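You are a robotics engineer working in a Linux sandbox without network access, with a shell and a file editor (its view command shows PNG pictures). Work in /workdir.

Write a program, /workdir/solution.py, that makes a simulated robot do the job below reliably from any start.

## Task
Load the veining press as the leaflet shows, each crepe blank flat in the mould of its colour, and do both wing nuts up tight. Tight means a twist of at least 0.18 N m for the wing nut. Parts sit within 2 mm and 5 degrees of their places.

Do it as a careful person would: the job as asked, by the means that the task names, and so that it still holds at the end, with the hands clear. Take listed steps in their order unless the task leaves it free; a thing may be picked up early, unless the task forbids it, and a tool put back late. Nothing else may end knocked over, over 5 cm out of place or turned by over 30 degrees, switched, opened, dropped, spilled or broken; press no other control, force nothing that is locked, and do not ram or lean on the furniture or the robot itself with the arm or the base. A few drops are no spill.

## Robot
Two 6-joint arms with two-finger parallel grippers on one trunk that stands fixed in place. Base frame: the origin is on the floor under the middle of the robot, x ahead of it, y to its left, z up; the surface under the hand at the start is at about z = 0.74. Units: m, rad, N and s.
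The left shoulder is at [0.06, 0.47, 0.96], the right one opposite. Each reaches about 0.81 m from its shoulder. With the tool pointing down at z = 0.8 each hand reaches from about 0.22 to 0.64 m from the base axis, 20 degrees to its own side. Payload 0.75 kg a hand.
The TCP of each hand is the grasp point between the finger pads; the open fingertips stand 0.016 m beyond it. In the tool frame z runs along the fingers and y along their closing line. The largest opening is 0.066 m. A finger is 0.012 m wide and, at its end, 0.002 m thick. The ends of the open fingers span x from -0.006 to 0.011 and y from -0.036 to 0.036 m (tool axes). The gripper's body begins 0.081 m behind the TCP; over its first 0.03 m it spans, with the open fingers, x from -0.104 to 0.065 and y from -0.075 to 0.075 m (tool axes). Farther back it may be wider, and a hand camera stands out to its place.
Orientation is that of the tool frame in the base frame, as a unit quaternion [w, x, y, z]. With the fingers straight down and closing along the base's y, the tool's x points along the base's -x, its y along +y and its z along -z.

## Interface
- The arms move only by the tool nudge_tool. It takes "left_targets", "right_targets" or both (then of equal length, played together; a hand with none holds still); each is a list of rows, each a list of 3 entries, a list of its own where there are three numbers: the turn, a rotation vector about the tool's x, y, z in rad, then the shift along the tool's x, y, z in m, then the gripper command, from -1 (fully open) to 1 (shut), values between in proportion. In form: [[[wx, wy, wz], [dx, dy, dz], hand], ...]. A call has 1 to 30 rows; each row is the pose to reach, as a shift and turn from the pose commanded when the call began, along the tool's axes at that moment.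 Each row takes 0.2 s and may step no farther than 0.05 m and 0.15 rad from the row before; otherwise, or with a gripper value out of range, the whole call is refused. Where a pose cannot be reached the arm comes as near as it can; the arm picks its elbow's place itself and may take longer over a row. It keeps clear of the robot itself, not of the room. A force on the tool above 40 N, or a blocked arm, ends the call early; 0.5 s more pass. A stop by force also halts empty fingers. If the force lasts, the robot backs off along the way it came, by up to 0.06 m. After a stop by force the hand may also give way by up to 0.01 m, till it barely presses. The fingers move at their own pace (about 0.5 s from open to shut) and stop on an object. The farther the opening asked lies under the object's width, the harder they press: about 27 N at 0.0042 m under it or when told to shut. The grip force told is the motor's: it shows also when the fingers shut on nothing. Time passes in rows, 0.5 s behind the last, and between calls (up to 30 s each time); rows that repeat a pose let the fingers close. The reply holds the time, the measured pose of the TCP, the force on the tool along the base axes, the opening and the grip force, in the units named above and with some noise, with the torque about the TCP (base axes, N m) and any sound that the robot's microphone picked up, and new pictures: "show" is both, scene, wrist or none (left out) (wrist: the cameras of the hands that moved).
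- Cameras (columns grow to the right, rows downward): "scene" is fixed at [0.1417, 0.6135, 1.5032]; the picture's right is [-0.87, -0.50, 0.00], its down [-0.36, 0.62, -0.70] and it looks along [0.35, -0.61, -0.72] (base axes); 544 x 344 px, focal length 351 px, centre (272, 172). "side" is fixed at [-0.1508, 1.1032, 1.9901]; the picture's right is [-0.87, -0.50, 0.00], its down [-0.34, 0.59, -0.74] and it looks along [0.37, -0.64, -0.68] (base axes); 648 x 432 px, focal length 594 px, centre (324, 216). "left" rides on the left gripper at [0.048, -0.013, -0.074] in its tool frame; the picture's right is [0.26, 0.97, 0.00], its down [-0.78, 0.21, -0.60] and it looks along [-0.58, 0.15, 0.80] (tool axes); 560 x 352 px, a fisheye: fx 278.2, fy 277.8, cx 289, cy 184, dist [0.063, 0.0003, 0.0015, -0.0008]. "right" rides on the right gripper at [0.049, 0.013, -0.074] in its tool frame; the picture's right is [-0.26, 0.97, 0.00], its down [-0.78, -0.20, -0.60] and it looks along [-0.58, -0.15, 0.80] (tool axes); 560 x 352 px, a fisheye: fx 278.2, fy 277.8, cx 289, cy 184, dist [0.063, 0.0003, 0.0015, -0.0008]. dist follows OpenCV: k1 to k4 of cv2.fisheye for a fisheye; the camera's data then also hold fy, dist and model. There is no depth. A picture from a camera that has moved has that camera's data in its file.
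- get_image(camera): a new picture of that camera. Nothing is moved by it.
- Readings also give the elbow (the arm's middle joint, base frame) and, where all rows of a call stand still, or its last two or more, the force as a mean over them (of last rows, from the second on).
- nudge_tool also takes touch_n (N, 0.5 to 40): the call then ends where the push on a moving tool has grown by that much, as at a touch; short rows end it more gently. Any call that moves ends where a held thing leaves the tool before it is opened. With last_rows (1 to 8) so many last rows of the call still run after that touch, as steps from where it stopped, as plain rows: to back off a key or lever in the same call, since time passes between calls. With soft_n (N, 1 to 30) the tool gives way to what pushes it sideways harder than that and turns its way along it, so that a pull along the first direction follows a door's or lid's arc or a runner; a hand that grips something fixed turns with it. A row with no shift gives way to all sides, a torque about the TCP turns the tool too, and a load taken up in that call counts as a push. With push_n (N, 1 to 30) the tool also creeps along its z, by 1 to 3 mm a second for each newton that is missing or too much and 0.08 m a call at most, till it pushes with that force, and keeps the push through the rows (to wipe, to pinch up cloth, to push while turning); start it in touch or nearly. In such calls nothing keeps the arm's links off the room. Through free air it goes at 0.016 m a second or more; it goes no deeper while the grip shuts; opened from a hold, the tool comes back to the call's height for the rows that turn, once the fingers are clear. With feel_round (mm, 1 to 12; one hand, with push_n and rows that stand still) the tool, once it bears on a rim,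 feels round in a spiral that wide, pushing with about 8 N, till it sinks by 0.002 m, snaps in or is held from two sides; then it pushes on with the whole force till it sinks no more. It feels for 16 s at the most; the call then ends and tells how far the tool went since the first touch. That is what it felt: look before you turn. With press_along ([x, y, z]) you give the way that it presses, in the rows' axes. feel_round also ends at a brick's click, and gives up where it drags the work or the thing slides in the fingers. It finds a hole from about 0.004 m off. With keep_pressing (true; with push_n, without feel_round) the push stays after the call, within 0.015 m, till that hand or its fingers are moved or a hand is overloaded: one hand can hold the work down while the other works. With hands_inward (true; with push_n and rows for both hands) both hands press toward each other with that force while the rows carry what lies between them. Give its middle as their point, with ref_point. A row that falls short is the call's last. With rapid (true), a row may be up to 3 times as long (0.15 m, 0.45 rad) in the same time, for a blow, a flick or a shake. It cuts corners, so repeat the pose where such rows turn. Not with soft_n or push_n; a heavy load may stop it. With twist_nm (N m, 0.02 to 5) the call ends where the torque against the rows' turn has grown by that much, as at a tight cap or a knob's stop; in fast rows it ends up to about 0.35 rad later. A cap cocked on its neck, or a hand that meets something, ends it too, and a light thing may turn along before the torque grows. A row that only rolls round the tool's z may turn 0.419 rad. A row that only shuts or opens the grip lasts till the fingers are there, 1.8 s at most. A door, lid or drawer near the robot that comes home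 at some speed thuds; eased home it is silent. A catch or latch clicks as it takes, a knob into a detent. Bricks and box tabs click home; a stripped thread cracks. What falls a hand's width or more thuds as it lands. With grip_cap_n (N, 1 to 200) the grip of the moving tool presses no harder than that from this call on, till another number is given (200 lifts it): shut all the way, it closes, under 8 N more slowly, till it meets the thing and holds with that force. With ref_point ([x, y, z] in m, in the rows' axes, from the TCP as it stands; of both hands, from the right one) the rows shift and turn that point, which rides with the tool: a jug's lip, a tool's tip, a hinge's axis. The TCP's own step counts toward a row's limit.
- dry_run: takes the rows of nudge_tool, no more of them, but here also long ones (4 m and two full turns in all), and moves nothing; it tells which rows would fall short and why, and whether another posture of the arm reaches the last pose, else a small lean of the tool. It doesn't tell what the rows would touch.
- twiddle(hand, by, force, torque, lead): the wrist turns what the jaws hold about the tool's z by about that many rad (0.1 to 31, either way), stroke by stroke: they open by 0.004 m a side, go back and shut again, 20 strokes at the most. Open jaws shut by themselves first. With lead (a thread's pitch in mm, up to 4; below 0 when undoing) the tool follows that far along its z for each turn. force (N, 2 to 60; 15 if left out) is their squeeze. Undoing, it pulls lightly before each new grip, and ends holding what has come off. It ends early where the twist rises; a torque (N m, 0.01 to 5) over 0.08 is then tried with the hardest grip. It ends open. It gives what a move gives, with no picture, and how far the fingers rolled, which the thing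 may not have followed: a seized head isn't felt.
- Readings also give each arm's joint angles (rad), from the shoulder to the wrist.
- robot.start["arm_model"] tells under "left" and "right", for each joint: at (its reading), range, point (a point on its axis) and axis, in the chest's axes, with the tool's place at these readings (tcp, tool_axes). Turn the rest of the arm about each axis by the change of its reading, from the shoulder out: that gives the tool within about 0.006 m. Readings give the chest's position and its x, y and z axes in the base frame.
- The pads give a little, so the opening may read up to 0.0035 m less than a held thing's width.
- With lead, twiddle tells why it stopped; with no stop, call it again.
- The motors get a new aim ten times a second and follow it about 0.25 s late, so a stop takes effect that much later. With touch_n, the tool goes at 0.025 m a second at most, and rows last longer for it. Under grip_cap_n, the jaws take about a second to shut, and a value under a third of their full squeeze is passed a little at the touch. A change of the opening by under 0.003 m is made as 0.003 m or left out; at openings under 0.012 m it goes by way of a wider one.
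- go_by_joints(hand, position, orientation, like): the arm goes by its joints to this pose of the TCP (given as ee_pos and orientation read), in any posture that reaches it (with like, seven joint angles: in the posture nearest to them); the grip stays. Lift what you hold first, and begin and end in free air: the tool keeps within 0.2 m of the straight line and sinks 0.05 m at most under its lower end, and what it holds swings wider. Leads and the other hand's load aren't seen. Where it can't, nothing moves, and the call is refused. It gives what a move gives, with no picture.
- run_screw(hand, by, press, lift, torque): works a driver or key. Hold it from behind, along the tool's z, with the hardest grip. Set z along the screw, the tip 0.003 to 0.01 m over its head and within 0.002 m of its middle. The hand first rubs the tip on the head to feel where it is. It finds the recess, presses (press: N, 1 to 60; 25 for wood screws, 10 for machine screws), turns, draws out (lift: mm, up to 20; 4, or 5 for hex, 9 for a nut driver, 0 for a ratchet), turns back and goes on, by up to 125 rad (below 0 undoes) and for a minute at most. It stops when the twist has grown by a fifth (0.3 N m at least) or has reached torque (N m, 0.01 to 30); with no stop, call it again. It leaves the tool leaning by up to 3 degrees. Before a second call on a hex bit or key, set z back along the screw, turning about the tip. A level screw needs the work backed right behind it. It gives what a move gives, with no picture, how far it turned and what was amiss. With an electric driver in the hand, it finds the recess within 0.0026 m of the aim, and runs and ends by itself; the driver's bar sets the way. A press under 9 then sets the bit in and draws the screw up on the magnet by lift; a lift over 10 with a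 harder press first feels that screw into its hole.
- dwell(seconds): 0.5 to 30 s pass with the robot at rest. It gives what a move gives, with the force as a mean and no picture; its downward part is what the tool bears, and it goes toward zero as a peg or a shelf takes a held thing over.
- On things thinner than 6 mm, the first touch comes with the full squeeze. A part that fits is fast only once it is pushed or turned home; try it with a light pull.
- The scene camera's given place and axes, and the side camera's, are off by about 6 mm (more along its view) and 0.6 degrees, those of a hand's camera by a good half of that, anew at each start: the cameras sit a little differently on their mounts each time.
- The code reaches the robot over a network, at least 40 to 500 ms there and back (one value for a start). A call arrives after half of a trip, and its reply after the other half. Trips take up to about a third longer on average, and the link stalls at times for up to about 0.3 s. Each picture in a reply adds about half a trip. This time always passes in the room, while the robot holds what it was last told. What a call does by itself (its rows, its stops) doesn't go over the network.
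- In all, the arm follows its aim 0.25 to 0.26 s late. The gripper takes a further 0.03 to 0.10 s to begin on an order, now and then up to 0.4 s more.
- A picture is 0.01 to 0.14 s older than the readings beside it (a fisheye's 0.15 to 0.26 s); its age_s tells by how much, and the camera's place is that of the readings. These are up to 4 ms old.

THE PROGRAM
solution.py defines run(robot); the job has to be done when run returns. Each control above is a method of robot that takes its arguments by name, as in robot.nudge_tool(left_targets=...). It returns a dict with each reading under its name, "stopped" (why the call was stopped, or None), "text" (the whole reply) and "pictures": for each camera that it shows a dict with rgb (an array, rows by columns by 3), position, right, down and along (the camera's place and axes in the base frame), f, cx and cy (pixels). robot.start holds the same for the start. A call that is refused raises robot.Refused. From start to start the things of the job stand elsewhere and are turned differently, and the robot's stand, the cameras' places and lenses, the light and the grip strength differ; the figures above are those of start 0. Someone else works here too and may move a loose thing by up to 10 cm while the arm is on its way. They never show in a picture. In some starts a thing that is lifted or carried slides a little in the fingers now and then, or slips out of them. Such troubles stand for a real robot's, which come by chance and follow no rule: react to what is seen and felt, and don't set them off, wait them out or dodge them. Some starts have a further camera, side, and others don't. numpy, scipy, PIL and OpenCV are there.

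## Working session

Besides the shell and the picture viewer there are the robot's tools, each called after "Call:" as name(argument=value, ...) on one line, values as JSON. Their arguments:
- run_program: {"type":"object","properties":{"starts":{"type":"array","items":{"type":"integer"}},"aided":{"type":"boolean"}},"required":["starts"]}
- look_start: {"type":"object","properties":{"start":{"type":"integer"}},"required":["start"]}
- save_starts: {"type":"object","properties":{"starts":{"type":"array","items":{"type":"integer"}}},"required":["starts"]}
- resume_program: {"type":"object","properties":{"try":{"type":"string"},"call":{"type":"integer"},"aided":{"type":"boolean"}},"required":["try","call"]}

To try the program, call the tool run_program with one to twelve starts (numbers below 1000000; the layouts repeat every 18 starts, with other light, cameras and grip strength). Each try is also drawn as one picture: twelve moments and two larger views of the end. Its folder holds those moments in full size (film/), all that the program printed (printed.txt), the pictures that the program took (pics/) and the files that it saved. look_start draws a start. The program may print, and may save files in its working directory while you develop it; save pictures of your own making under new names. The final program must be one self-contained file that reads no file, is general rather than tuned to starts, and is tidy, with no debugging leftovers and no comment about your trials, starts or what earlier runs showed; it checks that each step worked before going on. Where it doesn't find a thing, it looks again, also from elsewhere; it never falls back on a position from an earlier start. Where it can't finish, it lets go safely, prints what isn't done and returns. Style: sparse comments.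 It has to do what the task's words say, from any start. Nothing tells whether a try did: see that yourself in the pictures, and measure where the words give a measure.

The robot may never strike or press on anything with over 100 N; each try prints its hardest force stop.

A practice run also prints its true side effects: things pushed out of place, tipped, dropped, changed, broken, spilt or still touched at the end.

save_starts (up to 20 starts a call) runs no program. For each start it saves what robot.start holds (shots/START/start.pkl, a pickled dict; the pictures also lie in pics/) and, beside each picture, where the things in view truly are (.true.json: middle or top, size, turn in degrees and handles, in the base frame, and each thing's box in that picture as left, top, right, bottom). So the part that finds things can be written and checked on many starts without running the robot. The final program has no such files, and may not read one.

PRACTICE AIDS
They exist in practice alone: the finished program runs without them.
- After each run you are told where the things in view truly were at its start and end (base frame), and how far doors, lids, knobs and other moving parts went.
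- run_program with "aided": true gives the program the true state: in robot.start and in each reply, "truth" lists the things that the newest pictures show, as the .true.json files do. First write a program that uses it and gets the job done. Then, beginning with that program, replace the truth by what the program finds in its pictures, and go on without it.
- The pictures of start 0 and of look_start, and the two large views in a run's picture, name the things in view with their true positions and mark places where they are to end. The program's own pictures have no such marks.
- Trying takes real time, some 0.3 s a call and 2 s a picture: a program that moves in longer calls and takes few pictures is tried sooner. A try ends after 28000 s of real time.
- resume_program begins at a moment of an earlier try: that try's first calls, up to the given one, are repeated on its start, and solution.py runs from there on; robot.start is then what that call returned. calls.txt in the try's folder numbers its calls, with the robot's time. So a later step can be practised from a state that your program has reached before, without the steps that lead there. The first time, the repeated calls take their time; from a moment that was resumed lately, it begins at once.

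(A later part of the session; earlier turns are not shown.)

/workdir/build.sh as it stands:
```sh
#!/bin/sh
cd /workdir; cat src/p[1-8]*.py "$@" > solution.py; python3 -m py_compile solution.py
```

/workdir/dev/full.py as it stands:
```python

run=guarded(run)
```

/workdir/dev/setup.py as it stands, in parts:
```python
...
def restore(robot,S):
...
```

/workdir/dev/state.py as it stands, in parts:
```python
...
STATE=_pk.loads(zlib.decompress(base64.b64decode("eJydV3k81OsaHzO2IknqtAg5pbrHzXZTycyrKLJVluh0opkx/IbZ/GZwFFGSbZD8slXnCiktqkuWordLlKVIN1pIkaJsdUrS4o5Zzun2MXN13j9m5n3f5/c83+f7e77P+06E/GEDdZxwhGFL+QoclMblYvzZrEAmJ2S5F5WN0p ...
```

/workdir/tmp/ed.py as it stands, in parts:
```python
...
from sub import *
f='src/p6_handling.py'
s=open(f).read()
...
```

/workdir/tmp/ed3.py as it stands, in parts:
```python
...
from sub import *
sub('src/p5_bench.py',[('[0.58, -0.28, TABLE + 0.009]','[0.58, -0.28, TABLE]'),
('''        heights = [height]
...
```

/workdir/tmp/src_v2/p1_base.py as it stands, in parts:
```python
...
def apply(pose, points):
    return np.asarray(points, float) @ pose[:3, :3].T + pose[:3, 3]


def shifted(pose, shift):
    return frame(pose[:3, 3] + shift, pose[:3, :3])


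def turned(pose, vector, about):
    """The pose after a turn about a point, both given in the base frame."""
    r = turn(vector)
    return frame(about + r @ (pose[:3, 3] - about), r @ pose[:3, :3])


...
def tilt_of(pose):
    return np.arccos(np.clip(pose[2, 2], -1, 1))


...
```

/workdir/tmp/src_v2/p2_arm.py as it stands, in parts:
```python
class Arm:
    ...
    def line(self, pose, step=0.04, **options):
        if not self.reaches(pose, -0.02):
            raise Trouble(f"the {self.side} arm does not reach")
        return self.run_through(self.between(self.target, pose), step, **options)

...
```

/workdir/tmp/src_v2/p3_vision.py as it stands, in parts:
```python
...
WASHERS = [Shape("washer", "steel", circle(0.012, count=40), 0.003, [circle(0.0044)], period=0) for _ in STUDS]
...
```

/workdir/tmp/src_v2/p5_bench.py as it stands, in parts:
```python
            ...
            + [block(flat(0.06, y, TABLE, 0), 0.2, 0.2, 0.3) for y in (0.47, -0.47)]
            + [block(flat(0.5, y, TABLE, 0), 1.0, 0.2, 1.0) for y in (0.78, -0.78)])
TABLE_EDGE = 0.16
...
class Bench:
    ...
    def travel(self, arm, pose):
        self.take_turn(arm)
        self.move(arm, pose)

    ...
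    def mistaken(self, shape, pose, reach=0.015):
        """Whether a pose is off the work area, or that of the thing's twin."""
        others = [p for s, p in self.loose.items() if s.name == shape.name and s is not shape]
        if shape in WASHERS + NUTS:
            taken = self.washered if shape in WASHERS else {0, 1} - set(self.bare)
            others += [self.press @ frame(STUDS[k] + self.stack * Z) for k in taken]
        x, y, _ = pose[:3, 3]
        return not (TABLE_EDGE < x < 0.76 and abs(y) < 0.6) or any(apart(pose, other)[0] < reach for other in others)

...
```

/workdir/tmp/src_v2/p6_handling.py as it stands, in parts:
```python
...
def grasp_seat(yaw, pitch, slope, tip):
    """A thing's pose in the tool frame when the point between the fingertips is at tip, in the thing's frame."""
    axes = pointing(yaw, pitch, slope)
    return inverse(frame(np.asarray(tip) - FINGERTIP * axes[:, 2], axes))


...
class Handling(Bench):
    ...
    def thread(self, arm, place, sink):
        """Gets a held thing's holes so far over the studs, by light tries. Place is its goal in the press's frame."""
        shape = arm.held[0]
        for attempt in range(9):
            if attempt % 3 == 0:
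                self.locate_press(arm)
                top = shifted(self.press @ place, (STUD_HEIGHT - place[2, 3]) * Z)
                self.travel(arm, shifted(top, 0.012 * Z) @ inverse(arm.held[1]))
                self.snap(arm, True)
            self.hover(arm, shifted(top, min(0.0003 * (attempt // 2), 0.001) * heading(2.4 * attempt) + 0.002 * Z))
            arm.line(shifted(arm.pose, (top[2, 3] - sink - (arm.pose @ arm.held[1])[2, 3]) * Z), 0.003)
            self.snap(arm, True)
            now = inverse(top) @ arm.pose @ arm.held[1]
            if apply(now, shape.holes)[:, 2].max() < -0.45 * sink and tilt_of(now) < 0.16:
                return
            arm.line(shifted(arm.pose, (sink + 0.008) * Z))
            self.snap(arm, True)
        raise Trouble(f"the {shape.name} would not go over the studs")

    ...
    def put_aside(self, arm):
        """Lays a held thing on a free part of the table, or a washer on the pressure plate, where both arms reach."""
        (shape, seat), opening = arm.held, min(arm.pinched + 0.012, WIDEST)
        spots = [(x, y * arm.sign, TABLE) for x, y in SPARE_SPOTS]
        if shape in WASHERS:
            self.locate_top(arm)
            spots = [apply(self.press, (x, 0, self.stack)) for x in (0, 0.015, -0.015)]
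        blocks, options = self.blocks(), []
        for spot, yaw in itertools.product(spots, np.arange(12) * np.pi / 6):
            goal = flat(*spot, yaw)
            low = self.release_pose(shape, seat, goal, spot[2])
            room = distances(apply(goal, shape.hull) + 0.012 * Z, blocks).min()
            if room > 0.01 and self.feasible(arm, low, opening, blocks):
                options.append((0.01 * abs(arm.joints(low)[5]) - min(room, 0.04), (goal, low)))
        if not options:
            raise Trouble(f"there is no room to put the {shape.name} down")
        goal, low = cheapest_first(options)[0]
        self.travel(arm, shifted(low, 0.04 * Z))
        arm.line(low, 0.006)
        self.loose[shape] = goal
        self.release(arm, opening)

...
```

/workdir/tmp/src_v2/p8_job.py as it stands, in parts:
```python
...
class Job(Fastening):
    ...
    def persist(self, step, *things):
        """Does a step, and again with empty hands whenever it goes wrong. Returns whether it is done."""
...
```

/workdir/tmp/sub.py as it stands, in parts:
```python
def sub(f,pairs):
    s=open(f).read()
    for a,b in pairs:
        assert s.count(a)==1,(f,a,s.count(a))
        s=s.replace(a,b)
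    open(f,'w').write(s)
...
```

View /workdir/tmp/a.png

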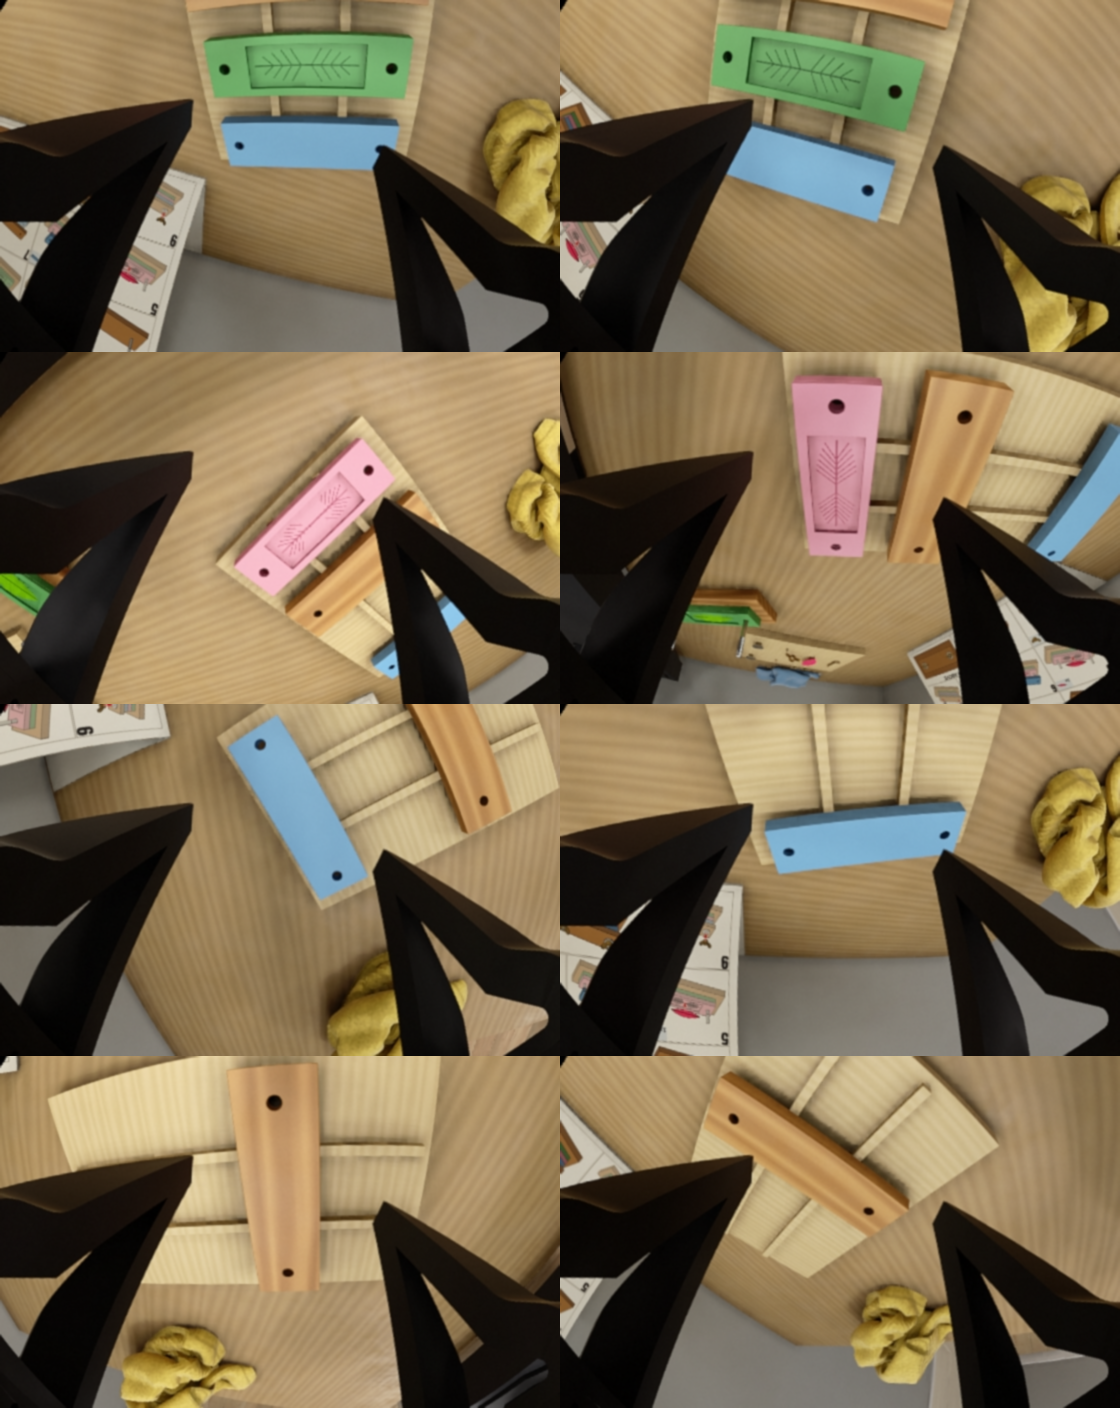

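```bash
cd /workdir && python3 - <<'EOF'
import sys; sys.path.insert(0,'tmp')
from sub import *
sub('src/p6_handling.py',[("and tilt_of(now) < 0.16:","and tilt_of(now) < (0.6 if shape in WASHERS else 0.16):"),
('''        self.travel(arm, shifted(low, 0.04 * Z))
        arm.line(low, 0.006)
        self.loose[shape] = goal
''','''        # A washer that has tipped up between the pads is wiped flat by coming down at a slant.
        high = shifted(low, 0.025 * Z + 0.02 * (shape in WASHERS) * low[:3, 0] * [1, 1, 0])
        self.travel(arm, high)
        arm.line(low, 0.006)
        self.loose[shape] = goal
''')])
sub('src/p5_bench.py',[("for y in (0.78, -0.78)])","for y in (0.78, -0.735)])"),
("TABLE_EDGE < x < 0.76 and abs(y) < 0.6","TABLE_EDGE < x < 0.74 and abs(y) < 0.6")])
EOF
awk 'length>120{print FILENAME": "FNR": "length}' src/*; for r in runs/075_*; do echo "== $r"; grep -E "plan drag|locate_top.*strain|!! |STOP|free " $r/dbg.txt | grep -v "was stopped on its way\|torque grew" | grep -A1 -E "plan drag|!! |STOP|free " | grep -v "^--" | cut -c1-150; done
```

```text
src/p6_handling.py: 330: 121
== runs/075_start19
 298 #127 plan drag left stud 0.066 by [-219.21 -190.21   -0.01] hand turn 34 expect (305.9 -37.1 740.0 yaw -148.2 tilt 0.0 roll -0)
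 363 #150 locate_top left (310.0 -30.3 740.0 yaw -144.7 tilt 0.0 roll -0) moved [-2.23  3.86  4.11] strain 0.016
 363 #150 plan drag left stud 0.066 by [  0.88 -15.    -0.01] hand turn 8 expect (307.8 -41.2 740.0 yaw -140.2 tilt 0.0 roll -0)
 415 #172 locate_top left (312.0 -40.3 740.0 yaw -139.4 tilt 0.0 roll 0) moved [ 0.63 -0.29  0.27] strain 0.011
 581 #250   STOP left stopped in row 13 (left hand): the held thing left the tool; the commanded pose is now the measured one
 856 #387 locate_top left (311.0 -40.5 740.0 yaw 40.5 tilt 0.0 roll 0) moved [-0.82  0.16 -0.09] strain 0.010
2306 #1256   STOP right stopped in row 6 (right hand): the held thing left the tool; the commanded pose is now the measured one
2399 #1302 locate_top right (313.1 -47.6 740.0 yaw 35.5 tilt 0.0 roll -0) moved [-0.15 -0.17 -0.01] strain 0.016
== runs/075_start21
 285 #125 plan drag right stud 0.066 by [-199.27  -24.49    0.  ] hand turn 29 expect (301.7 -26.0 740.0 yaw -177.4 tilt 0.0 roll -0)
 344 #148 locate_top right (304.0 -8.2 740.0 yaw -160.5 tilt 0.0 roll 0) moved [-4.12 18.71 16.81] strain 0.023
 344 #148 plan drag right stud -0.066 by [  2.99 -34.36   0.  ] hand turn -22 expect (303.7 -28.9 740.0 yaw -172.7 tilt 0.0 roll 0)
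 391 #165 locate_top right (303.7 -26.0 740.0 yaw -172.2 tilt 0.0 roll 0) moved [-0.87  1.56 -0.26] strain -0.002
 734 #333 !! TROUBLE the fingers missed the leaf blank
 821 #376 free leaf blank -> False
 967 #436   STOP right stopped in row 23 (right hand): the held thing left the tool; the commanded pose is now the measured one
1147 #502 locate_top left (304.6 -26.8 740.0 yaw 8.3 tilt 0.0 roll 0) moved [ 0.63  0.13 -0.14] strain -0.001
1468 #701   STOP right stopped in row 20 (right hand): the held thing left the tool; the commanded pose is now the measured one
1813 #916 locate_top left (302.5 -25.6 740.0 yaw 8.2 tilt 0.0 roll -0) moved [ 0.1  -1.49  0.37] strain -0.002
2296 #1181   STOP right stopped in row 4 (right hand): the held thing left the tool; the commanded pose is now the measured one
2370 #1219 locate_top right (302.6 -24.0 740.0 yaw 7.7 tilt 0.0 roll -0) moved [-0.09  0.22 -0.16] strain -0.001
2559 #1305 plan drag right stud -0.066 by [ 22.9  -58.03  -0.  ] hand turn 1 expect (317.3 -58.0 740.0 yaw 29.9 tilt 0.0 roll -0)
2613 #1326 locate_top right (308.7 -55.3 740.0 yaw 26.1 tilt 0.0 roll -0) moved [-0.03  0.02 -0.38] strain 0.021
2613 #1326 free wing nut -> True
3091 #1639 plan drag left stud -0.066 by [-17.18  57.63  -0.  ] hand turn -9 expect (301.9 -26.0 740.0 yaw 4.9 tilt 0.0 roll -0)
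3147 #1661 locate_top left (294.5 -31.8 740.0 yaw 3.9 tilt 0.0 roll -0) moved [-1.42 -4.57 -3.51] strain -0.006
3224 #1701 !! TROUBLE the wing nut is not in the fingers as it was
3270 #1728 locate_top right (294.3 -30.8 740.0 yaw 3.8 tilt 0.0 roll -0) moved [-0.17  1.02 -0.11] strain -0.007
3321 #1758   STOP right stopped in row 5 (right hand): the held thing left the tool; the commanded pose is now the measured one
3322 #1759 !! TROUBLE the wing nut is not in the fingers as it was
== runs/075_start23
 308 #132 plan drag left stud 0.066 by [-255.27  -23.79   -0.  ] hand turn 40 expect (305.9 -11.8 740.0 yaw 157.7 tilt 0.0 roll 0)
 369 #154 locate_top left (307.5 -18.2 740.0 yaw 150.6 tilt 0.0 roll 0) moved [-3.55 -6.18 -5.86] strain -0.013
1282 #616 !! TROUBLE the cover mould is not in the fingers as it was
1503 #726 !! TROUBLE the pressure plate is no longer where it was
1935 #961 locate_top right (306.4 -15.8 740.0 yaw 150.4 tilt 0.0 roll 0) moved [-0.48  1.05  0.06] strain -0.015
== runs/075_start24
 285 #125 plan drag right stud -0.066 by [-204.06   58.08   -0.  ] hand turn -12 expect (308.3 -23.0 740.0 yaw -7.8 tilt 0.0 roll 0)
 339 #146 locate_top right (313.0 -23.7 740.0 yaw -6.9 tilt 0.0 roll 0) moved [0.02 0.65 0.55] strain -0.005
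 990 #512 !! TROUBLE the petal mould does not lie on the stack
1184 #630 locate_top right (312.7 -22.5 740.0 yaw 173.1 tilt 0.0 roll 0) moved [-0.57 -0.6   0.15] strain -0.006
== runs/075_start27
 329 #147 plan drag right stud -0.066 by [-204.09   -3.16    0.  ] hand turn -24 expect (305.3 -30.7 740.0 yaw 9.7 tilt 0.0 roll 0)
 388 #168 locate_top right (308.9 -29.8 740.0 yaw 12.5 tilt 0.0 roll -0) moved [-0.92  2.48  2.1 ] strain 0.002
1126 #578 !! TROUBLE the cover mould is not in the fingers as it was
1676 #885 locate_top right (307.7 -29.1 740.0 yaw 12.1 tilt 0.0 roll -0) moved [-0.47 -1.09  0.42] strain 0.002
2032 #1114 !! TROUBLE the fingers missed the wing nut
2079 #1140 locate_top right (307.8 -34.5 740.0 yaw 8.4 tilt 0.0 roll -0) moved [-1.13  1.2  -3.47] strain 0.002
== runs/075_start28
 285 #122 plan drag left stud -0.066 by [-329.38  -70.6    -0.  ] hand turn -36 expect (312.5 -34.1 740.0 yaw 19.2 tilt 0.0 roll -0)
 345 #144 locate_top left (312.7 -24.3 740.0 yaw 26.7 tilt 0.0 roll 0) moved [-3.53  8.71  7.39] strain 0.018
 345 #144 plan drag right stud 0.066 by [ -1.08 -19.79   0.  ] hand turn -7 expect (308.7 -37.4 740.0 yaw 20.4 tilt 0.0 roll 0)
 403 #163 locate_top right (311.1 -36.7 740.0 yaw 19.6 tilt 0.0 roll -0) moved [ 0.04  0.46 -0.54] strain 0.006
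1695 #883 !! TROUBLE the washer is not in the fingers as it was
1711 #889 locate_top right (310.5 -36.1 740.0 yaw 19.9 tilt 0.0 roll 0) moved [-0.32 -0.82 -0.54] strain 0.005
1807 #931   STOP right stopped in row 7 (right hand): the force on the tool passed its limit at 40 N (the readings are from after the stop); the comma
2134 #1072 !! TROUBLE the washer was not found
2605 #1269 !! TROUBLE the washer was not found
2890 #1396 free washer -> False
2890 #1396 !! TROUBLE the washer can't be reached as it lies
3225 #1536 !! TROUBLE the washer was not found
3455 #1634 !! TROUBLE the washer was not found
3767 #1763 !! TROUBLE the washer was not found
4011 #1867 !! TROUBLE the washer was not found
4348 #2005 !! TROUBLE the washer was not found
4652 #2131 !! TROUBLE the washer was not found
== runs/075_start32
 342 #139 plan drag right stud 0.066 by [-319.76   15.64   -0.  ] hand turn 45 expect (307.9 -2.5 740.0 yaw 161.9 tilt 0.0 roll 0)
 401 #159 locate_top right (312.7 -11.2 740.0 yaw 155.6 tilt 0.0 roll 0) moved [-2.35 -6.06 -5.83] strain -0.017
2245 #993 !! TROUBLE the fingers missed the wing nut
2476 #1091 locate_top right (311.1 -16.3 740.0 yaw 153.1 tilt 0.0 roll -0) moved [-1.7  -6.47 -2.95] strain -0.013
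== runs/075_start33
 351 #133 plan drag left stud -0.066 by [-257.92 -156.83   -0.01] hand turn 8 expect (308.4 -38.1 740.0 yaw 28.9 tilt 0.0 roll 0)
 421 #156 locate_top left (315.0 -36.3 740.0 yaw 28.0 tilt 0.0 roll -0) moved [ 0.65 -0.73 -0.8 ] strain 0.010
1307 #554 !! TROUBLE the pressure plate is not in the fingers as it was
1747 #767 free wing nut -> True
2262 #1033 locate_top right (315.5 -45.8 740.0 yaw 21.7 tilt 0.0 roll 0) moved [-3.62  6.35 -6.61] strain 0.016
```

```bash
cd /workdir && python3 - <<'EOF'
import sys; sys.path.insert(0,'tmp')
from sub import *
sub('src/p6_handling.py',[('''            if apply(now, shape.holes)[:, 2].max() < -0.45 * sink and tilt_of(now) < (0.6 if shape in WASHERS else 0.16):
''','''            if apply(now, shape.holes)[:, 2].max() < -0.45 * sink and tilt_of(now) < most_tilt:
'''),('''        shape = arm.held[0]
        for attempt in range(9):''','''        shape = arm.held[0]
        most_tilt = 0.6 if shape in WASHERS else 0.16
        for attempt in range(9):'''),
('''        high = shifted(low, 0.025 * Z + 0.02 * (shape in WASHERS) * low[:3, 0] * [1, 1, 0])
        self.travel(arm, high)
''','''        self.travel(arm, shifted(low, 0.04 * Z + 0.035 * (shape in WASHERS) * low[:3, 0] * [1, 1, 0]))
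''')])
EOF
python3 tmp/emb.py runs/075_start28/stack_plate_pressure_plate.pkl; cat > dev/e44.py <<'EOF'

@guarded
def run(robot):
    J=restore(robot,STATE)
    a=J.right;a.width=0;a.pinched=0.023;J.parked={J.left}
    a.held=WASHERS[0],turned(grasp_seat(0,0,0,(0,0,0.001)),0.3*Y,np.array([0,0,0.015]))
    del J.loose[WASHERS[0]]
    J.troubled=True
    J.persist(J.put_washer,0)
EOF
./build.sh dev/dbg.py dev/setup.py dev/state.py dev/e44.py
```

```text
(no output)
```

Call:
resume_program(try="075_start28", call=887)

```text
start 28: the program ran to its end; ended at 1804 s after 63 calls; force stops 0; side effects: none; picture: runs/076_start28/film.png
truly, at the start (base frame, m): veining press base middle [0.612, 0.074, 0.788], turned 66.0 degrees; leaf mould middle [0.555, 0.358, 0.773], turned -109.0 degrees; wired leaf blank middle [0.685, -0.205, 0.767], turned -90.0 degrees; petal mould middle [0.412, 0.408, 0.773], turned -109.0 degrees; wired petal blank middle [0.62, -0.205, 0.767], turned -90.0 degrees; cover mould middle [0.627, 0.333, 0.773], turned -109.0 degrees; pressure plate middle [0.484, 0.383, 0.773], turned -109.0 degrees; thick washer middle [0.485, -0.145, 0.767], turned -90.0 degrees; thick washer middle [0.485, -0.265, 0.767], turned -90.0 degrees; wing nut middle [0.593, -0.347, 0.748], turned -122.0 degrees; wing nut middle [0.55, -0.265, 0.768], turned -90.0 degrees; mould board middle [0.519, 0.371, 0.753], turned -109.0 degrees; blank board middle [0.585, -0.205, 0.755], turned -90.0 degrees
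truly, at the end (base frame, m): veining press base middle [0.316, -0.038, 0.788], turned 20.0 degrees; leaf mould middle [0.316, -0.039, 0.769], turned -160.0 degrees; wired leaf blank middle [0.316, -0.038, 0.773], turned 21.0 degrees; petal mould middle [0.316, -0.037, 0.783], turned -160.0 degrees; wired petal blank middle [0.316, -0.037, 0.787], turned 20.0 degrees; cover mould middle [0.316, -0.037, 0.797], turned -160.0 degrees; pressure plate middle [0.317, -0.038, 0.811], turned -160.0 degrees; thick washer middle [0.378, -0.016, 0.819], turned 78.0 degrees; thick washer middle [0.423, -0.327, 0.767], turned -72.0 degrees; wing nut middle [0.593, -0.347, 0.748], turned -122.0 degrees; wing nut middle [0.485, -0.306, 0.768], turned -71.0 degrees; mould board middle [0.523, 0.368, 0.753], turned -109.0 degrees; blank board middle [0.499, -0.238, 0.755], turned -72.0 degrees; yellow t-shirt middle [0.568, 0.668, 0.775], its own corners (two of the hem, then the upper outer ends) [[0.628, 0.693, 0.741], [0.577, 0.646, 0.741], [0.464, 0.68, 0.742], [0.544, 0.708, 0.741]], the middle of its top edge [0.552, 0.689, 0.817], 17% lying open
```

```bash
cd /workdir && cat runs/076_start28/dbg.txt | cut -c1-160; free -g; nproc; df -h /workdir | tail -1; du -sh runs; grep -h "cpu " runs/075_*/dbg.txt | grep MB; ./build.sh dev/dbg.py dev/setup.py dev/full.py; rm -rf tmp/src_v2; cp -r src tmp/src_v2
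```

```text
1707 #5    held: LOST
1711 #7    held: LOST
1720 #10    held: LOST
1720 #10 measure right pressure plate -> (310.5 -35.9 804.0 yaw 19.9 tilt 0.0 roll -0)
1720 #10 locate_top right (310.5 -35.9 740.0 yaw 19.9 tilt 0.0 roll -0) moved [-0.17  0.5  -0.38] strain 0.005
1728 #12   STOP right stopped in row 11 (right hand): the held thing left the tool; the commanded pose is now the measured one
1733 #16 put_aside right -> None
1734 #17 recover right -> None
1743 #22 measure right washer -> (314.0 -27.0 818.0 yaw 65.4 tilt 0.7 roll -0)
1743 #22 pick right washer at (314.0 -27.0 818.0 yaw 65.4 tilt 0.0 roll 0) toolz [ 0.  0. -1.] tooly [-0.91  0.42  0.  ] seat [ 0.  0. 17.]
1760 #32    held washer m 0.91 moved [-0.78  0.74 -0.    0.31 -3.15  0.  ]
1760 #32    picked open 22.6 vs plan [ 1.51  0.08 -1.38  0.19 -2.55 -0.02]
1768 #36 locate_press right (310.6 -36.7 740.0 yaw 20.1 tilt 0.0 roll 0) moved [ 0.1  -0.75  0.16] strain 0.005
1787 #51    hover miss 0.33
1789 #53    held washer m 0.80 moved [-0.96 -0.08 -0.    0.03 -0.41  0.  ]
1804 #63 measure right washer -> (373.1 -14.3 818.7 yaw 50.9 tilt 0.4 roll 0)
1804 #63 == put_washer_0 OK
1804 #63 cpu 4 MB 139
               total        used        free      shared  buff/cache   available
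Mem:               3           0           3           0           0           3
Swap:              0           0           0
2
/dev/vda        252G   13G   69G  15% /
11G	runs
2810 #1559 cpu 239 MB 366
3779 #2036 cpu 454 MB 452
2991 #1563 cpu 251 MB 362
2819 #1606 cpu 231 MB 385
2589 #1438 cpu 178 MB 352
4702 #2159 cpu 464 MB 588
3402 #1608 cpu 323 MB 391
2754 #1286 cpu 156 MB 350
```

Call:
run_program(starts=[34,35,36,37,38,39,40,41])

```text
start 34: the program ran to its end; ended at 2654 s after 1338 calls; force stops 0; side effects: none; picture: runs/077_start34/film.png
truly, at the start (base frame, m): veining press base middle [0.582, 0.132, 0.788], turned 10.0 degrees; leaf mould middle [0.572, 0.391, 0.773], turned -80.0 degrees; wired leaf blank middle [0.675, -0.262, 0.767], turned -100.0 degrees; petal mould middle [0.422, 0.364, 0.773], turned -80.0 degrees; wired petal blank middle [0.611, -0.251, 0.767], turned -100.0 degrees; cover mould middle [0.647, 0.404, 0.773], turned -80.0 degrees; pressure plate middle [0.497, 0.377, 0.773], turned -80.0 degrees; thick washer middle [0.488, -0.17, 0.767], turned -100.0 degrees; thick washer middle [0.468, -0.288, 0.767], turned -100.0 degrees; wing nut middle [0.605, -0.131, 0.751], turned 48.0 degrees; wing nut middle [0.452, -0.328, 0.766], turned 155.0 degrees; blank board middle [0.577, -0.245, 0.755], turned -100.0 degrees
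truly, at the end (base frame, m): veining press base middle [0.3, -0.045, 0.788], turned 34.0 degrees; leaf mould middle [0.301, -0.046, 0.769], turned 34.0 degrees; wired leaf blank middle [0.301, -0.045, 0.773], turned 34.0 degrees; petal mould middle [0.301, -0.045, 0.783], turned 34.0 degrees; wired petal blank middle [0.301, -0.045, 0.787], turned 34.0 degrees; cover mould middle [0.3, -0.046, 0.797], turned 34.0 degrees; pressure plate middle [0.3, -0.046, 0.811], turned 34.0 degrees; thick washer middle [0.355, -0.009, 0.819], turned 56.0 degrees; thick washer middle [0.246, -0.082, 0.819], turned 42.0 degrees; wing nut middle [0.355, -0.008, 0.831], turned -4.0 degrees; wing nut middle [0.245, -0.083, 0.831], turned 170.0 degrees; blue linen napkin middle [0.527, -0.51, 0.76], its own corners [[0.515, -0.512, 0.741], [0.455, -0.566, 0.741], [0.544, -0.542, 0.787], [0.643, -0.487, 0.741]], 16% lying open; mould board middle [0.535, 0.384, 0.753], turned -80.0 degrees; blank board middle [0.573, -0.239, 0.755], turned -105.0 degrees; yellow t-shirt middle [0.568, 0.668, 0.775], its own corners (two of the hem, then the upper outer ends) [[0.628, 0.693, 0.741], [0.577, 0.646, 0.741], [0.464, 0.68, 0.742], [0.544, 0.708, 0.741]], the middle of its top edge [0.552, 0.689, 0.817], 17% lying open
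Trouble: a wing nut has tipped in the fingers
Trouble: the fingers missed the wing nut
Trouble: a wing nut has tipped in the fingers
Done.

start 35: the program ran to its end; ended at 2178 s after 1189 calls; force stops 0; side effects: none; picture: runs/077_start35/film.png
truly, at the start (base frame, m): veining press base middle [0.496, -0.015, 0.788], turned 132.0 degrees; leaf mould middle [0.604, 0.244, 0.773], turned -88.0 degrees; wired leaf blank middle [0.674, -0.346, 0.767], turned -99.0 degrees; petal mould middle [0.452, 0.238, 0.773], turned -88.0 degrees; wired petal blank middle [0.61, -0.335, 0.767], turned -99.0 degrees; cover mould middle [0.68, 0.246, 0.773], turned -88.0 degrees; pressure plate middle [0.528, 0.241, 0.773], turned -88.0 degrees; thick washer middle [0.486, -0.254, 0.767], turned -99.0 degrees; thick washer middle [0.467, -0.373, 0.767], turned -99.0 degrees; wing nut middle [0.476, -0.189, 0.748], turned -147.0 degrees; wing nut middle [0.551, -0.414, 0.766], turned -145.0 degrees; blank board middle [0.575, -0.33, 0.755], turned -99.0 degrees; mould board middle [0.566, 0.242, 0.753], turned -88.0 degrees; blue linen napkin middle [0.527, -0.61, 0.76], its own corners [[0.514, -0.612, 0.741], [0.455, -0.666, 0.741], [0.544, -0.642, 0.787], [0.643, -0.587, 0.741]], 16% lying open
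truly, at the end (base frame, m): veining press base middle [0.31, -0.026, 0.788], turned 171.0 degrees; leaf mould middle [0.31, -0.026, 0.769], turned 171.0 degrees; wired leaf blank middle [0.31, -0.026, 0.773], turned -9.0 degrees; petal mould middle [0.31, -0.026, 0.783], turned 171.0 degrees; wired petal blank middle [0.31, -0.026, 0.787], turned -9.0 degrees; cover mould middle [0.31, -0.026, 0.797], turned 171.0 degrees; pressure plate middle [0.309, -0.027, 0.811], turned 171.0 degrees; thick washer middle [0.245, -0.016, 0.819], turned 35.0 degrees; thick washer middle [0.375, -0.038, 0.819], turned 53.0 degrees; wing nut middle [0.245, -0.016, 0.831], turned -4.0 degrees; wing nut middle [0.375, -0.037, 0.831], turned -17.0 degrees; blank board middle [0.573, -0.33, 0.755], turned -101.0 degrees; yellow t-shirt middle [0.568, 0.568, 0.775], its own corners (two of the hem, then the upper outer ends) [[0.628, 0.593, 0.741], [0.578, 0.546, 0.741], [0.464, 0.58, 0.742], [0.544, 0.608, 0.741]], the middle of its top edge [0.553, 0.589, 0.817], 17% lying open; blue linen napkin middle [0.527, -0.61, 0.76], its own corners [[0.514, -0.612, 0.741], [0.455, -0.666, 0.741], [0.544, -0.642, 0.787], [0.643, -0.587, 0.741]], 16% lying open; mould board middle [0.566, 0.242, 0.753], turned -88.0 degrees
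Done.

start 36: the program ran to its end; ended at 2601 s after 1332 calls; force stops 0; side effects: none; picture: runs/077_start36/film.png
truly, at the start (base frame, m): veining press base middle [0.572, 0.012, 0.788], turned 27.0 degrees; leaf mould middle [0.555, 0.334, 0.773], turned -81.0 degrees; wired leaf blank middle [0.673, -0.246, 0.767], turned -100.0 degrees; petal mould middle [0.405, 0.311, 0.773], turned -81.0 degrees; wired petal blank middle [0.609, -0.234, 0.767], turned -100.0 degrees; cover mould middle [0.63, 0.346, 0.773], turned -81.0 degrees; pressure plate middle [0.48, 0.323, 0.773], turned -81.0 degrees; thick washer middle [0.487, -0.151, 0.767], turned -100.0 degrees; thick washer middle [0.466, -0.27, 0.767], turned -100.0 degrees; wing nut middle [0.637, -0.146, 0.766], turned -91.0 degrees; wing nut middle [0.546, -0.324, 0.766], turned 115.0 degrees; blank board middle [0.575, -0.228, 0.755], turned -100.0 degrees; blue linen napkin middle [0.527, -0.51, 0.76], its own corners [[0.515, -0.512, 0.741], [0.455, -0.566, 0.741], [0.544, -0.542, 0.787], [0.643, -0.487, 0.741]], 16% lying open; mould board middle [0.517, 0.329, 0.753], turned -81.0 degrees
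truly, at the end (base frame, m): veining press base middle [0.31, -0.02, 0.788], turned 15.0 degrees; leaf mould middle [0.31, -0.02, 0.769], turned -165.0 degrees; wired leaf blank middle [0.31, -0.02, 0.773], turned 14.0 degrees; petal mould middle [0.309, -0.019, 0.783], turned -165.0 degrees; wired petal blank middle [0.309, -0.02, 0.787], turned 15.0 degrees; cover mould middle [0.31, -0.019, 0.797], turned -165.0 degrees; pressure plate middle [0.31, -0.021, 0.811], turned -165.0 degrees; thick washer middle [0.374, -0.004, 0.819], turned 26.0 degrees; thick washer middle [0.246, -0.037, 0.819], turned 63.0 degrees; wing nut middle [0.374, -0.003, 0.831], turned -26.0 degrees; wing nut middle [0.246, -0.037, 0.831], turned 66.0 degrees; blue linen napkin middle [0.527, -0.51, 0.76], its own corners [[0.515, -0.512, 0.741], [0.455, -0.566, 0.741], [0.544, -0.542, 0.787], [0.643, -0.487, 0.741]], 16% lying open; mould board middle [0.517, 0.329, 0.753], turned -81.0 degrees; blank board middle [0.573, -0.228, 0.755], turned -104.0 degrees; yellow t-shirt middle [0.568, 0.668, 0.775], its own corners (two of the hem, then the upper outer ends) [[0.628, 0.693, 0.741], [0.577, 0.646, 0.741], [0.464, 0.68, 0.742], [0.544, 0.708, 0.741]], the middle of its top edge [0.552, 0.689, 0.817], 17% lying open
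Done.

start 37: the program ran to its end; ended at 2011 s after 1100 calls; force stops 0; side effects: none; picture: runs/077_start37/film.png
truly, at the start (base frame, m): veining press base middle [0.535, 0.102, 0.788], turned -11.0 degrees; leaf mould middle [0.564, 0.377, 0.773], turned -86.0 degrees; wired leaf blank middle [0.682, -0.205, 0.767], turned -90.0 degrees; petal mould middle [0.413, 0.366, 0.773], turned -86.0 degrees; wired petal blank middle [0.617, -0.205, 0.767], turned -90.0 degrees; cover mould middle [0.64, 0.383, 0.773], turned -86.0 degrees; pressure plate middle [0.488, 0.371, 0.773], turned -86.0 degrees; thick washer middle [0.481, -0.146, 0.767], turned -90.0 degrees; thick washer middle [0.482, -0.266, 0.767], turned -90.0 degrees; wing nut middle [0.532, -0.089, 0.75], turned 25.0 degrees; wing nut middle [0.51, -0.302, 0.766], turned -11.0 degrees; blank board middle [0.582, -0.205, 0.755], turned -90.0 degrees; mould board middle [0.526, 0.374, 0.753], turned -86.0 degrees; blue linen napkin middle [0.527, -0.51, 0.76], its own corners [[0.514, -0.512, 0.741], [0.455, -0.566, 0.741], [0.544, -0.542, 0.787], [0.643, -0.487, 0.741]], 16% lying open
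truly, at the end (base frame, m): veining press base middle [0.313, -0.04, 0.788], turned 31.0 degrees; leaf mould middle [0.313, -0.04, 0.769], turned 31.0 degrees; wired leaf blank middle [0.314, -0.04, 0.773], turned 31.0 degrees; petal mould middle [0.313, -0.04, 0.783], turned 31.0 degrees; wired petal blank middle [0.313, -0.04, 0.787], turned 31.0 degrees; cover mould middle [0.314, -0.039, 0.797], turned 31.0 degrees; pressure plate middle [0.313, -0.041, 0.811], turned 31.0 degrees; thick washer middle [0.37, -0.007, 0.819], turned 47.0 degrees; thick washer middle [0.257, -0.075, 0.819], turned 63.0 degrees; wing nut middle [0.257, -0.074, 0.831], turned 0.0 degrees; wing nut middle [0.37, -0.006, 0.831], turned -32.0 degrees; mould board middle [0.526, 0.374, 0.753], turned -86.0 degrees; blue linen napkin middle [0.527, -0.51, 0.76], its own corners [[0.514, -0.512, 0.741], [0.455, -0.566, 0.741], [0.544, -0.542, 0.787], [0.643, -0.487, 0.741]], 16% lying open; blank board middle [0.578, -0.206, 0.755], turned -92.0 degrees; yellow t-shirt middle [0.568, 0.668, 0.775], its own corners (two of the hem, then the upper outer ends) [[0.628, 0.693, 0.741], [0.578, 0.646, 0.741], [0.464, 0.68, 0.742], [0.544, 0.708, 0.741]], the middle of its top edge [0.553, 0.689, 0.817], 17% lying open
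Done.

start 38: the program ran to its end; ended at 2377 s after 1245 calls; force stops 0; side effects: none; picture: runs/077_start38/film.png
truly, at the start (base frame, m): veining press base middle [0.496, -0.048, 0.788], turned 35.0 degrees; leaf mould middle [0.598, 0.229, 0.773], turned -87.0 degrees; wired leaf blank middle [0.677, -0.269, 0.767], turned -88.0 degrees; petal mould middle [0.446, 0.221, 0.773], turned -87.0 degrees; wired petal blank middle [0.612, -0.272, 0.767], turned -88.0 degrees; cover mould middle [0.674, 0.233, 0.773], turned -87.0 degrees; pressure plate middle [0.522, 0.225, 0.773], turned -87.0 degrees; thick washer middle [0.474, -0.217, 0.767], turned -88.0 degrees; thick washer middle [0.479, -0.337, 0.767], turned -88.0 degrees; wing nut middle [0.693, -0.334, 0.766], turned -175.0 degrees; wing nut middle [0.541, -0.394, 0.75], turned -179.0 degrees; blank board middle [0.577, -0.273, 0.755], turned -88.0 degrees; mould board middle [0.56, 0.227, 0.753], turned -87.0 degrees; blue linen napkin middle [0.527, -0.56, 0.76], its own corners [[0.514, -0.562, 0.741], [0.455, -0.616, 0.741], [0.544, -0.592, 0.787], [0.643, -0.537, 0.741]], 16% lying open
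truly, at the end (base frame, m): veining press base middle [0.308, -0.026, 0.788], turned -2.0 degrees; leaf mould middle [0.308, -0.025, 0.769], turned 178.0 degrees; wired leaf blank middle [0.308, -0.025, 0.773], turned -2.0 degrees; petal mould middle [0.308, -0.025, 0.783], turned 178.0 degrees; wired petal blank middle [0.308, -0.025, 0.787], turned -2.0 degrees; cover mould middle [0.308, -0.025, 0.797], turned 178.0 degrees; pressure plate middle [0.308, -0.026, 0.811], turned 178.0 degrees; thick washer middle [0.374, -0.028, 0.819], turned 48.0 degrees; thick washer middle [0.243, -0.023, 0.819], turned 60.0 degrees; wing nut middle [0.374, -0.028, 0.831], turned -22.0 degrees; wing nut middle [0.242, -0.023, 0.831], turned -6.0 degrees; blue linen napkin middle [0.527, -0.56, 0.76], its own corners [[0.514, -0.562, 0.741], [0.455, -0.616, 0.741], [0.544, -0.592, 0.787], [0.643, -0.537, 0.741]], 16% lying open; blank board middle [0.573, -0.267, 0.755], turned -93.0 degrees; yellow t-shirt middle [0.568, 0.618, 0.775], its own corners (two of the hem, then the upper outer ends) [[0.628, 0.643, 0.741], [0.578, 0.596, 0.741], [0.464, 0.63, 0.742], [0.544, 0.658, 0.741]], the middle of its top edge [0.553, 0.639, 0.817], 17% lying open; mould board middle [0.56, 0.227, 0.753], turned -87.0 degrees
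Done.

start 39: the program ran to its end; ended at 2186 s after 1147 calls; force stops 0; side effects: none; picture: runs/077_start39/film.png
truly, at the start (base frame, m): veining press base middle [0.501, -0.02, 0.788], turned -9.0 degrees; leaf mould middle [0.571, 0.293, 0.773], turned -73.0 degrees; wired leaf blank middle [0.687, -0.331, 0.767], turned -92.0 degrees; petal mould middle [0.426, 0.248, 0.773], turned -73.0 degrees; wired petal blank middle [0.622, -0.329, 0.767], turned -92.0 degrees; cover mould middle [0.644, 0.316, 0.773], turned -73.0 degrees; pressure plate middle [0.499, 0.27, 0.773], turned -73.0 degrees; thick washer middle [0.489, -0.265, 0.767], turned -92.0 degrees; thick washer middle [0.486, -0.385, 0.767], turned -92.0 degrees; wing nut middle [0.619, -0.454, 0.748], turned 7.0 degrees; wing nut middle [0.556, -0.352, 0.766], turned -143.0 degrees; yellow t-shirt middle [0.568, 0.568, 0.775], its own corners (two of the hem, then the upper outer ends) [[0.628, 0.593, 0.741], [0.578, 0.546, 0.741], [0.464, 0.58, 0.742], [0.544, 0.608, 0.741]], the middle of its top edge [0.553, 0.589, 0.817], 17% lying open; blank board middle [0.587, -0.328, 0.755], turned -92.0 degrees; mould board middle [0.535, 0.282, 0.753], turned -73.0 degrees
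truly, at the end (base frame, m): veining press base middle [0.304, -0.034, 0.788], turned 2.0 degrees; leaf mould middle [0.304, -0.033, 0.769], turned -178.0 degrees; wired leaf blank middle [0.304, -0.033, 0.773], turned 2.0 degrees; petal mould middle [0.304, -0.033, 0.783], turned -178.0 degrees; wired petal blank middle [0.304, -0.033, 0.787], turned 2.0 degrees; cover mould middle [0.304, -0.033, 0.797], turned -178.0 degrees; pressure plate middle [0.304, -0.034, 0.811], turned -178.0 degrees; thick washer middle [0.37, -0.03, 0.819], turned 58.0 degrees; thick washer middle [0.239, -0.037, 0.819], turned 73.0 degrees; wing nut middle [0.238, -0.037, 0.831], turned 5.0 degrees; wing nut middle [0.37, -0.031, 0.831], turned -26.0 degrees; mould board middle [0.535, 0.282, 0.753], turned -73.0 degrees; yellow t-shirt middle [0.568, 0.568, 0.775], its own corners (two of the hem, then the upper outer ends) [[0.628, 0.593, 0.741], [0.578, 0.546, 0.741], [0.464, 0.58, 0.742], [0.544, 0.608, 0.741]], the middle of its top edge [0.553, 0.589, 0.817], 17% lying open; blue linen napkin middle [0.527, -0.61, 0.76], its own corners [[0.514, -0.612, 0.741], [0.455, -0.666, 0.741], [0.544, -0.642, 0.787], [0.643, -0.587, 0.741]], 16% lying open; blank board middle [0.584, -0.326, 0.755], turned -92.0 degrees
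Trouble: the wing nut is not in the fingers as it was
Done.

start 40: the program ran to its end; ended at 3035 s after 1515 calls; force stops 0; side effects: none; picture: runs/077_start40/film.png
truly, at the start (base frame, m): veining press base middle [0.576, -0.041, 0.788], turned 43.0 degrees; leaf mould middle [0.609, 0.249, 0.773], turned -92.0 degrees; wired leaf blank middle [0.68, -0.314, 0.767], turned -85.0 degrees; petal mould middle [0.457, 0.254, 0.773], turned -92.0 degrees; wired petal blank middle [0.615, -0.319, 0.767], turned -85.0 degrees; cover mould middle [0.685, 0.247, 0.773], turned -92.0 degrees; pressure plate middle [0.533, 0.252, 0.773], turned -92.0 degrees; thick washer middle [0.475, -0.27, 0.767], turned -85.0 degrees; thick washer middle [0.485, -0.389, 0.767], turned -85.0 degrees; wing nut middle [0.602, -0.202, 0.753], turned -124.0 degrees; wing nut middle [0.531, -0.348, 0.766], turned 43.0 degrees; yellow t-shirt middle [0.568, 0.568, 0.775], its own corners (two of the hem, then the upper outer ends) [[0.628, 0.593, 0.741], [0.578, 0.546, 0.741], [0.464, 0.58, 0.742], [0.544, 0.608, 0.741]], the middle of its top edge [0.553, 0.589, 0.817], 17% lying open; blank board middle [0.58, -0.322, 0.755], turned -85.0 degrees
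truly, at the end (base frame, m): veining press base middle [0.305, -0.029, 0.788], turned -3.0 degrees; leaf mould middle [0.305, -0.03, 0.769], turned 177.0 degrees; wired leaf blank middle [0.305, -0.03, 0.773], turned -3.0 degrees; petal mould middle [0.305, -0.029, 0.783], turned 177.0 degrees; wired petal blank middle [0.305, -0.029, 0.787], turned -2.0 degrees; cover mould middle [0.305, -0.028, 0.797], turned 177.0 degrees; pressure plate middle [0.305, -0.03, 0.811], turned 177.0 degrees; thick washer middle [0.37, -0.032, 0.819], turned 49.0 degrees; thick washer middle [0.239, -0.026, 0.819], turned 38.0 degrees; wing nut middle [0.371, -0.032, 0.831], turned 171.0 degrees; wing nut middle [0.239, -0.026, 0.831], turned 10.0 degrees; blank board middle [0.576, -0.322, 0.755], turned -88.0 degrees; yellow t-shirt middle [0.568, 0.568, 0.775], its own corners (two of the hem, then the upper outer ends) [[0.628, 0.593, 0.741], [0.578, 0.546, 0.741], [0.464, 0.58, 0.742], [0.544, 0.608, 0.741]], the middle of its top edge [0.553, 0.589, 0.817], 17% lying open; blue linen napkin middle [0.527, -0.61, 0.76], its own corners [[0.514, -0.612, 0.741], [0.455, -0.666, 0.741], [0.544, -0.642, 0.787], [0.643, -0.587, 0.741]], 16% lying open; mould board middle [0.571, 0.251, 0.753], turned -92.0 degrees
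Trouble: the left arm was stopped on its way
Trouble: the wing nut is not in the fingers as it was
Trouble: the wing nut is not in the fingers as it was
Done.

start 41: the program ran to its end; ended at 2182 s after 1194 calls; force stops 0; side effects: none; picture: runs/077_start41/film.png
truly, at the start (base frame, m): veining press base middle [0.492, -0.022, 0.788], turned -95.0 degrees; leaf mould middle [0.554, 0.249, 0.773], turned -87.0 degrees; wired leaf blank middle [0.681, -0.3, 0.767], turned -93.0 degrees; petal mould middle [0.402, 0.241, 0.773], turned -87.0 degrees; wired petal blank middle [0.616, -0.297, 0.767], turned -93.0 degrees; cover mould middle [0.63, 0.253, 0.773], turned -87.0 degrees; pressure plate middle [0.478, 0.245, 0.773], turned -87.0 degrees; thick washer middle [0.483, -0.231, 0.767], turned -93.0 degrees; thick washer middle [0.478, -0.351, 0.767], turned -93.0 degrees; wing nut middle [0.598, -0.45, 0.748], turned -142.0 degrees; wing nut middle [0.526, -0.377, 0.766], turned -41.0 degrees; mould board middle [0.516, 0.247, 0.753], turned -87.0 degrees; blank board middle [0.581, -0.296, 0.755], turned -93.0 degrees
truly, at the end (base frame, m): veining press base middle [0.297, -0.023, 0.788], turned -29.0 degrees; leaf mould middle [0.297, -0.022, 0.769], turned 152.0 degrees; wired leaf blank middle [0.296, -0.022, 0.773], turned 152.0 degrees; petal mould middle [0.297, -0.022, 0.783], turned 152.0 degrees; wired petal blank middle [0.297, -0.023, 0.787], turned 152.0 degrees; cover mould middle [0.297, -0.022, 0.797], turned -29.0 degrees; pressure plate middle [0.297, -0.024, 0.811], turned 151.0 degrees; thick washer middle [0.355, -0.055, 0.819], turned 64.0 degrees; wing nut middle [0.355, -0.054, 0.831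], turned -10.0 degrees; wing nut middle [0.239, 0.009, 0.831], turned 10.0 degrees; mould board middle [0.516, 0.247, 0.753], turned -87.0 degrees; blank board middle [0.577, -0.295, 0.755], turned -97.0 degrees; yellow t-shirt middle [0.568, 0.568, 0.775], its own corners (two of the hem, then the upper outer ends) [[0.628, 0.593, 0.741], [0.578, 0.546, 0.741], [0.464, 0.58, 0.742], [0.544, 0.608, 0.741]], the middle of its top edge [0.553, 0.589, 0.817], 17% lying open; blue linen napkin middle [0.527, -0.61, 0.76], its own corners [[0.514, -0.612, 0.741], [0.455, -0.666, 0.741], [0.544, -0.642, 0.787], [0.643, -0.587, 0.741]], 16% lying open
Trouble: the cover mould is not in the fingers as it was
Trouble: the pressure plate is not in the fingers as it was
Done.
```

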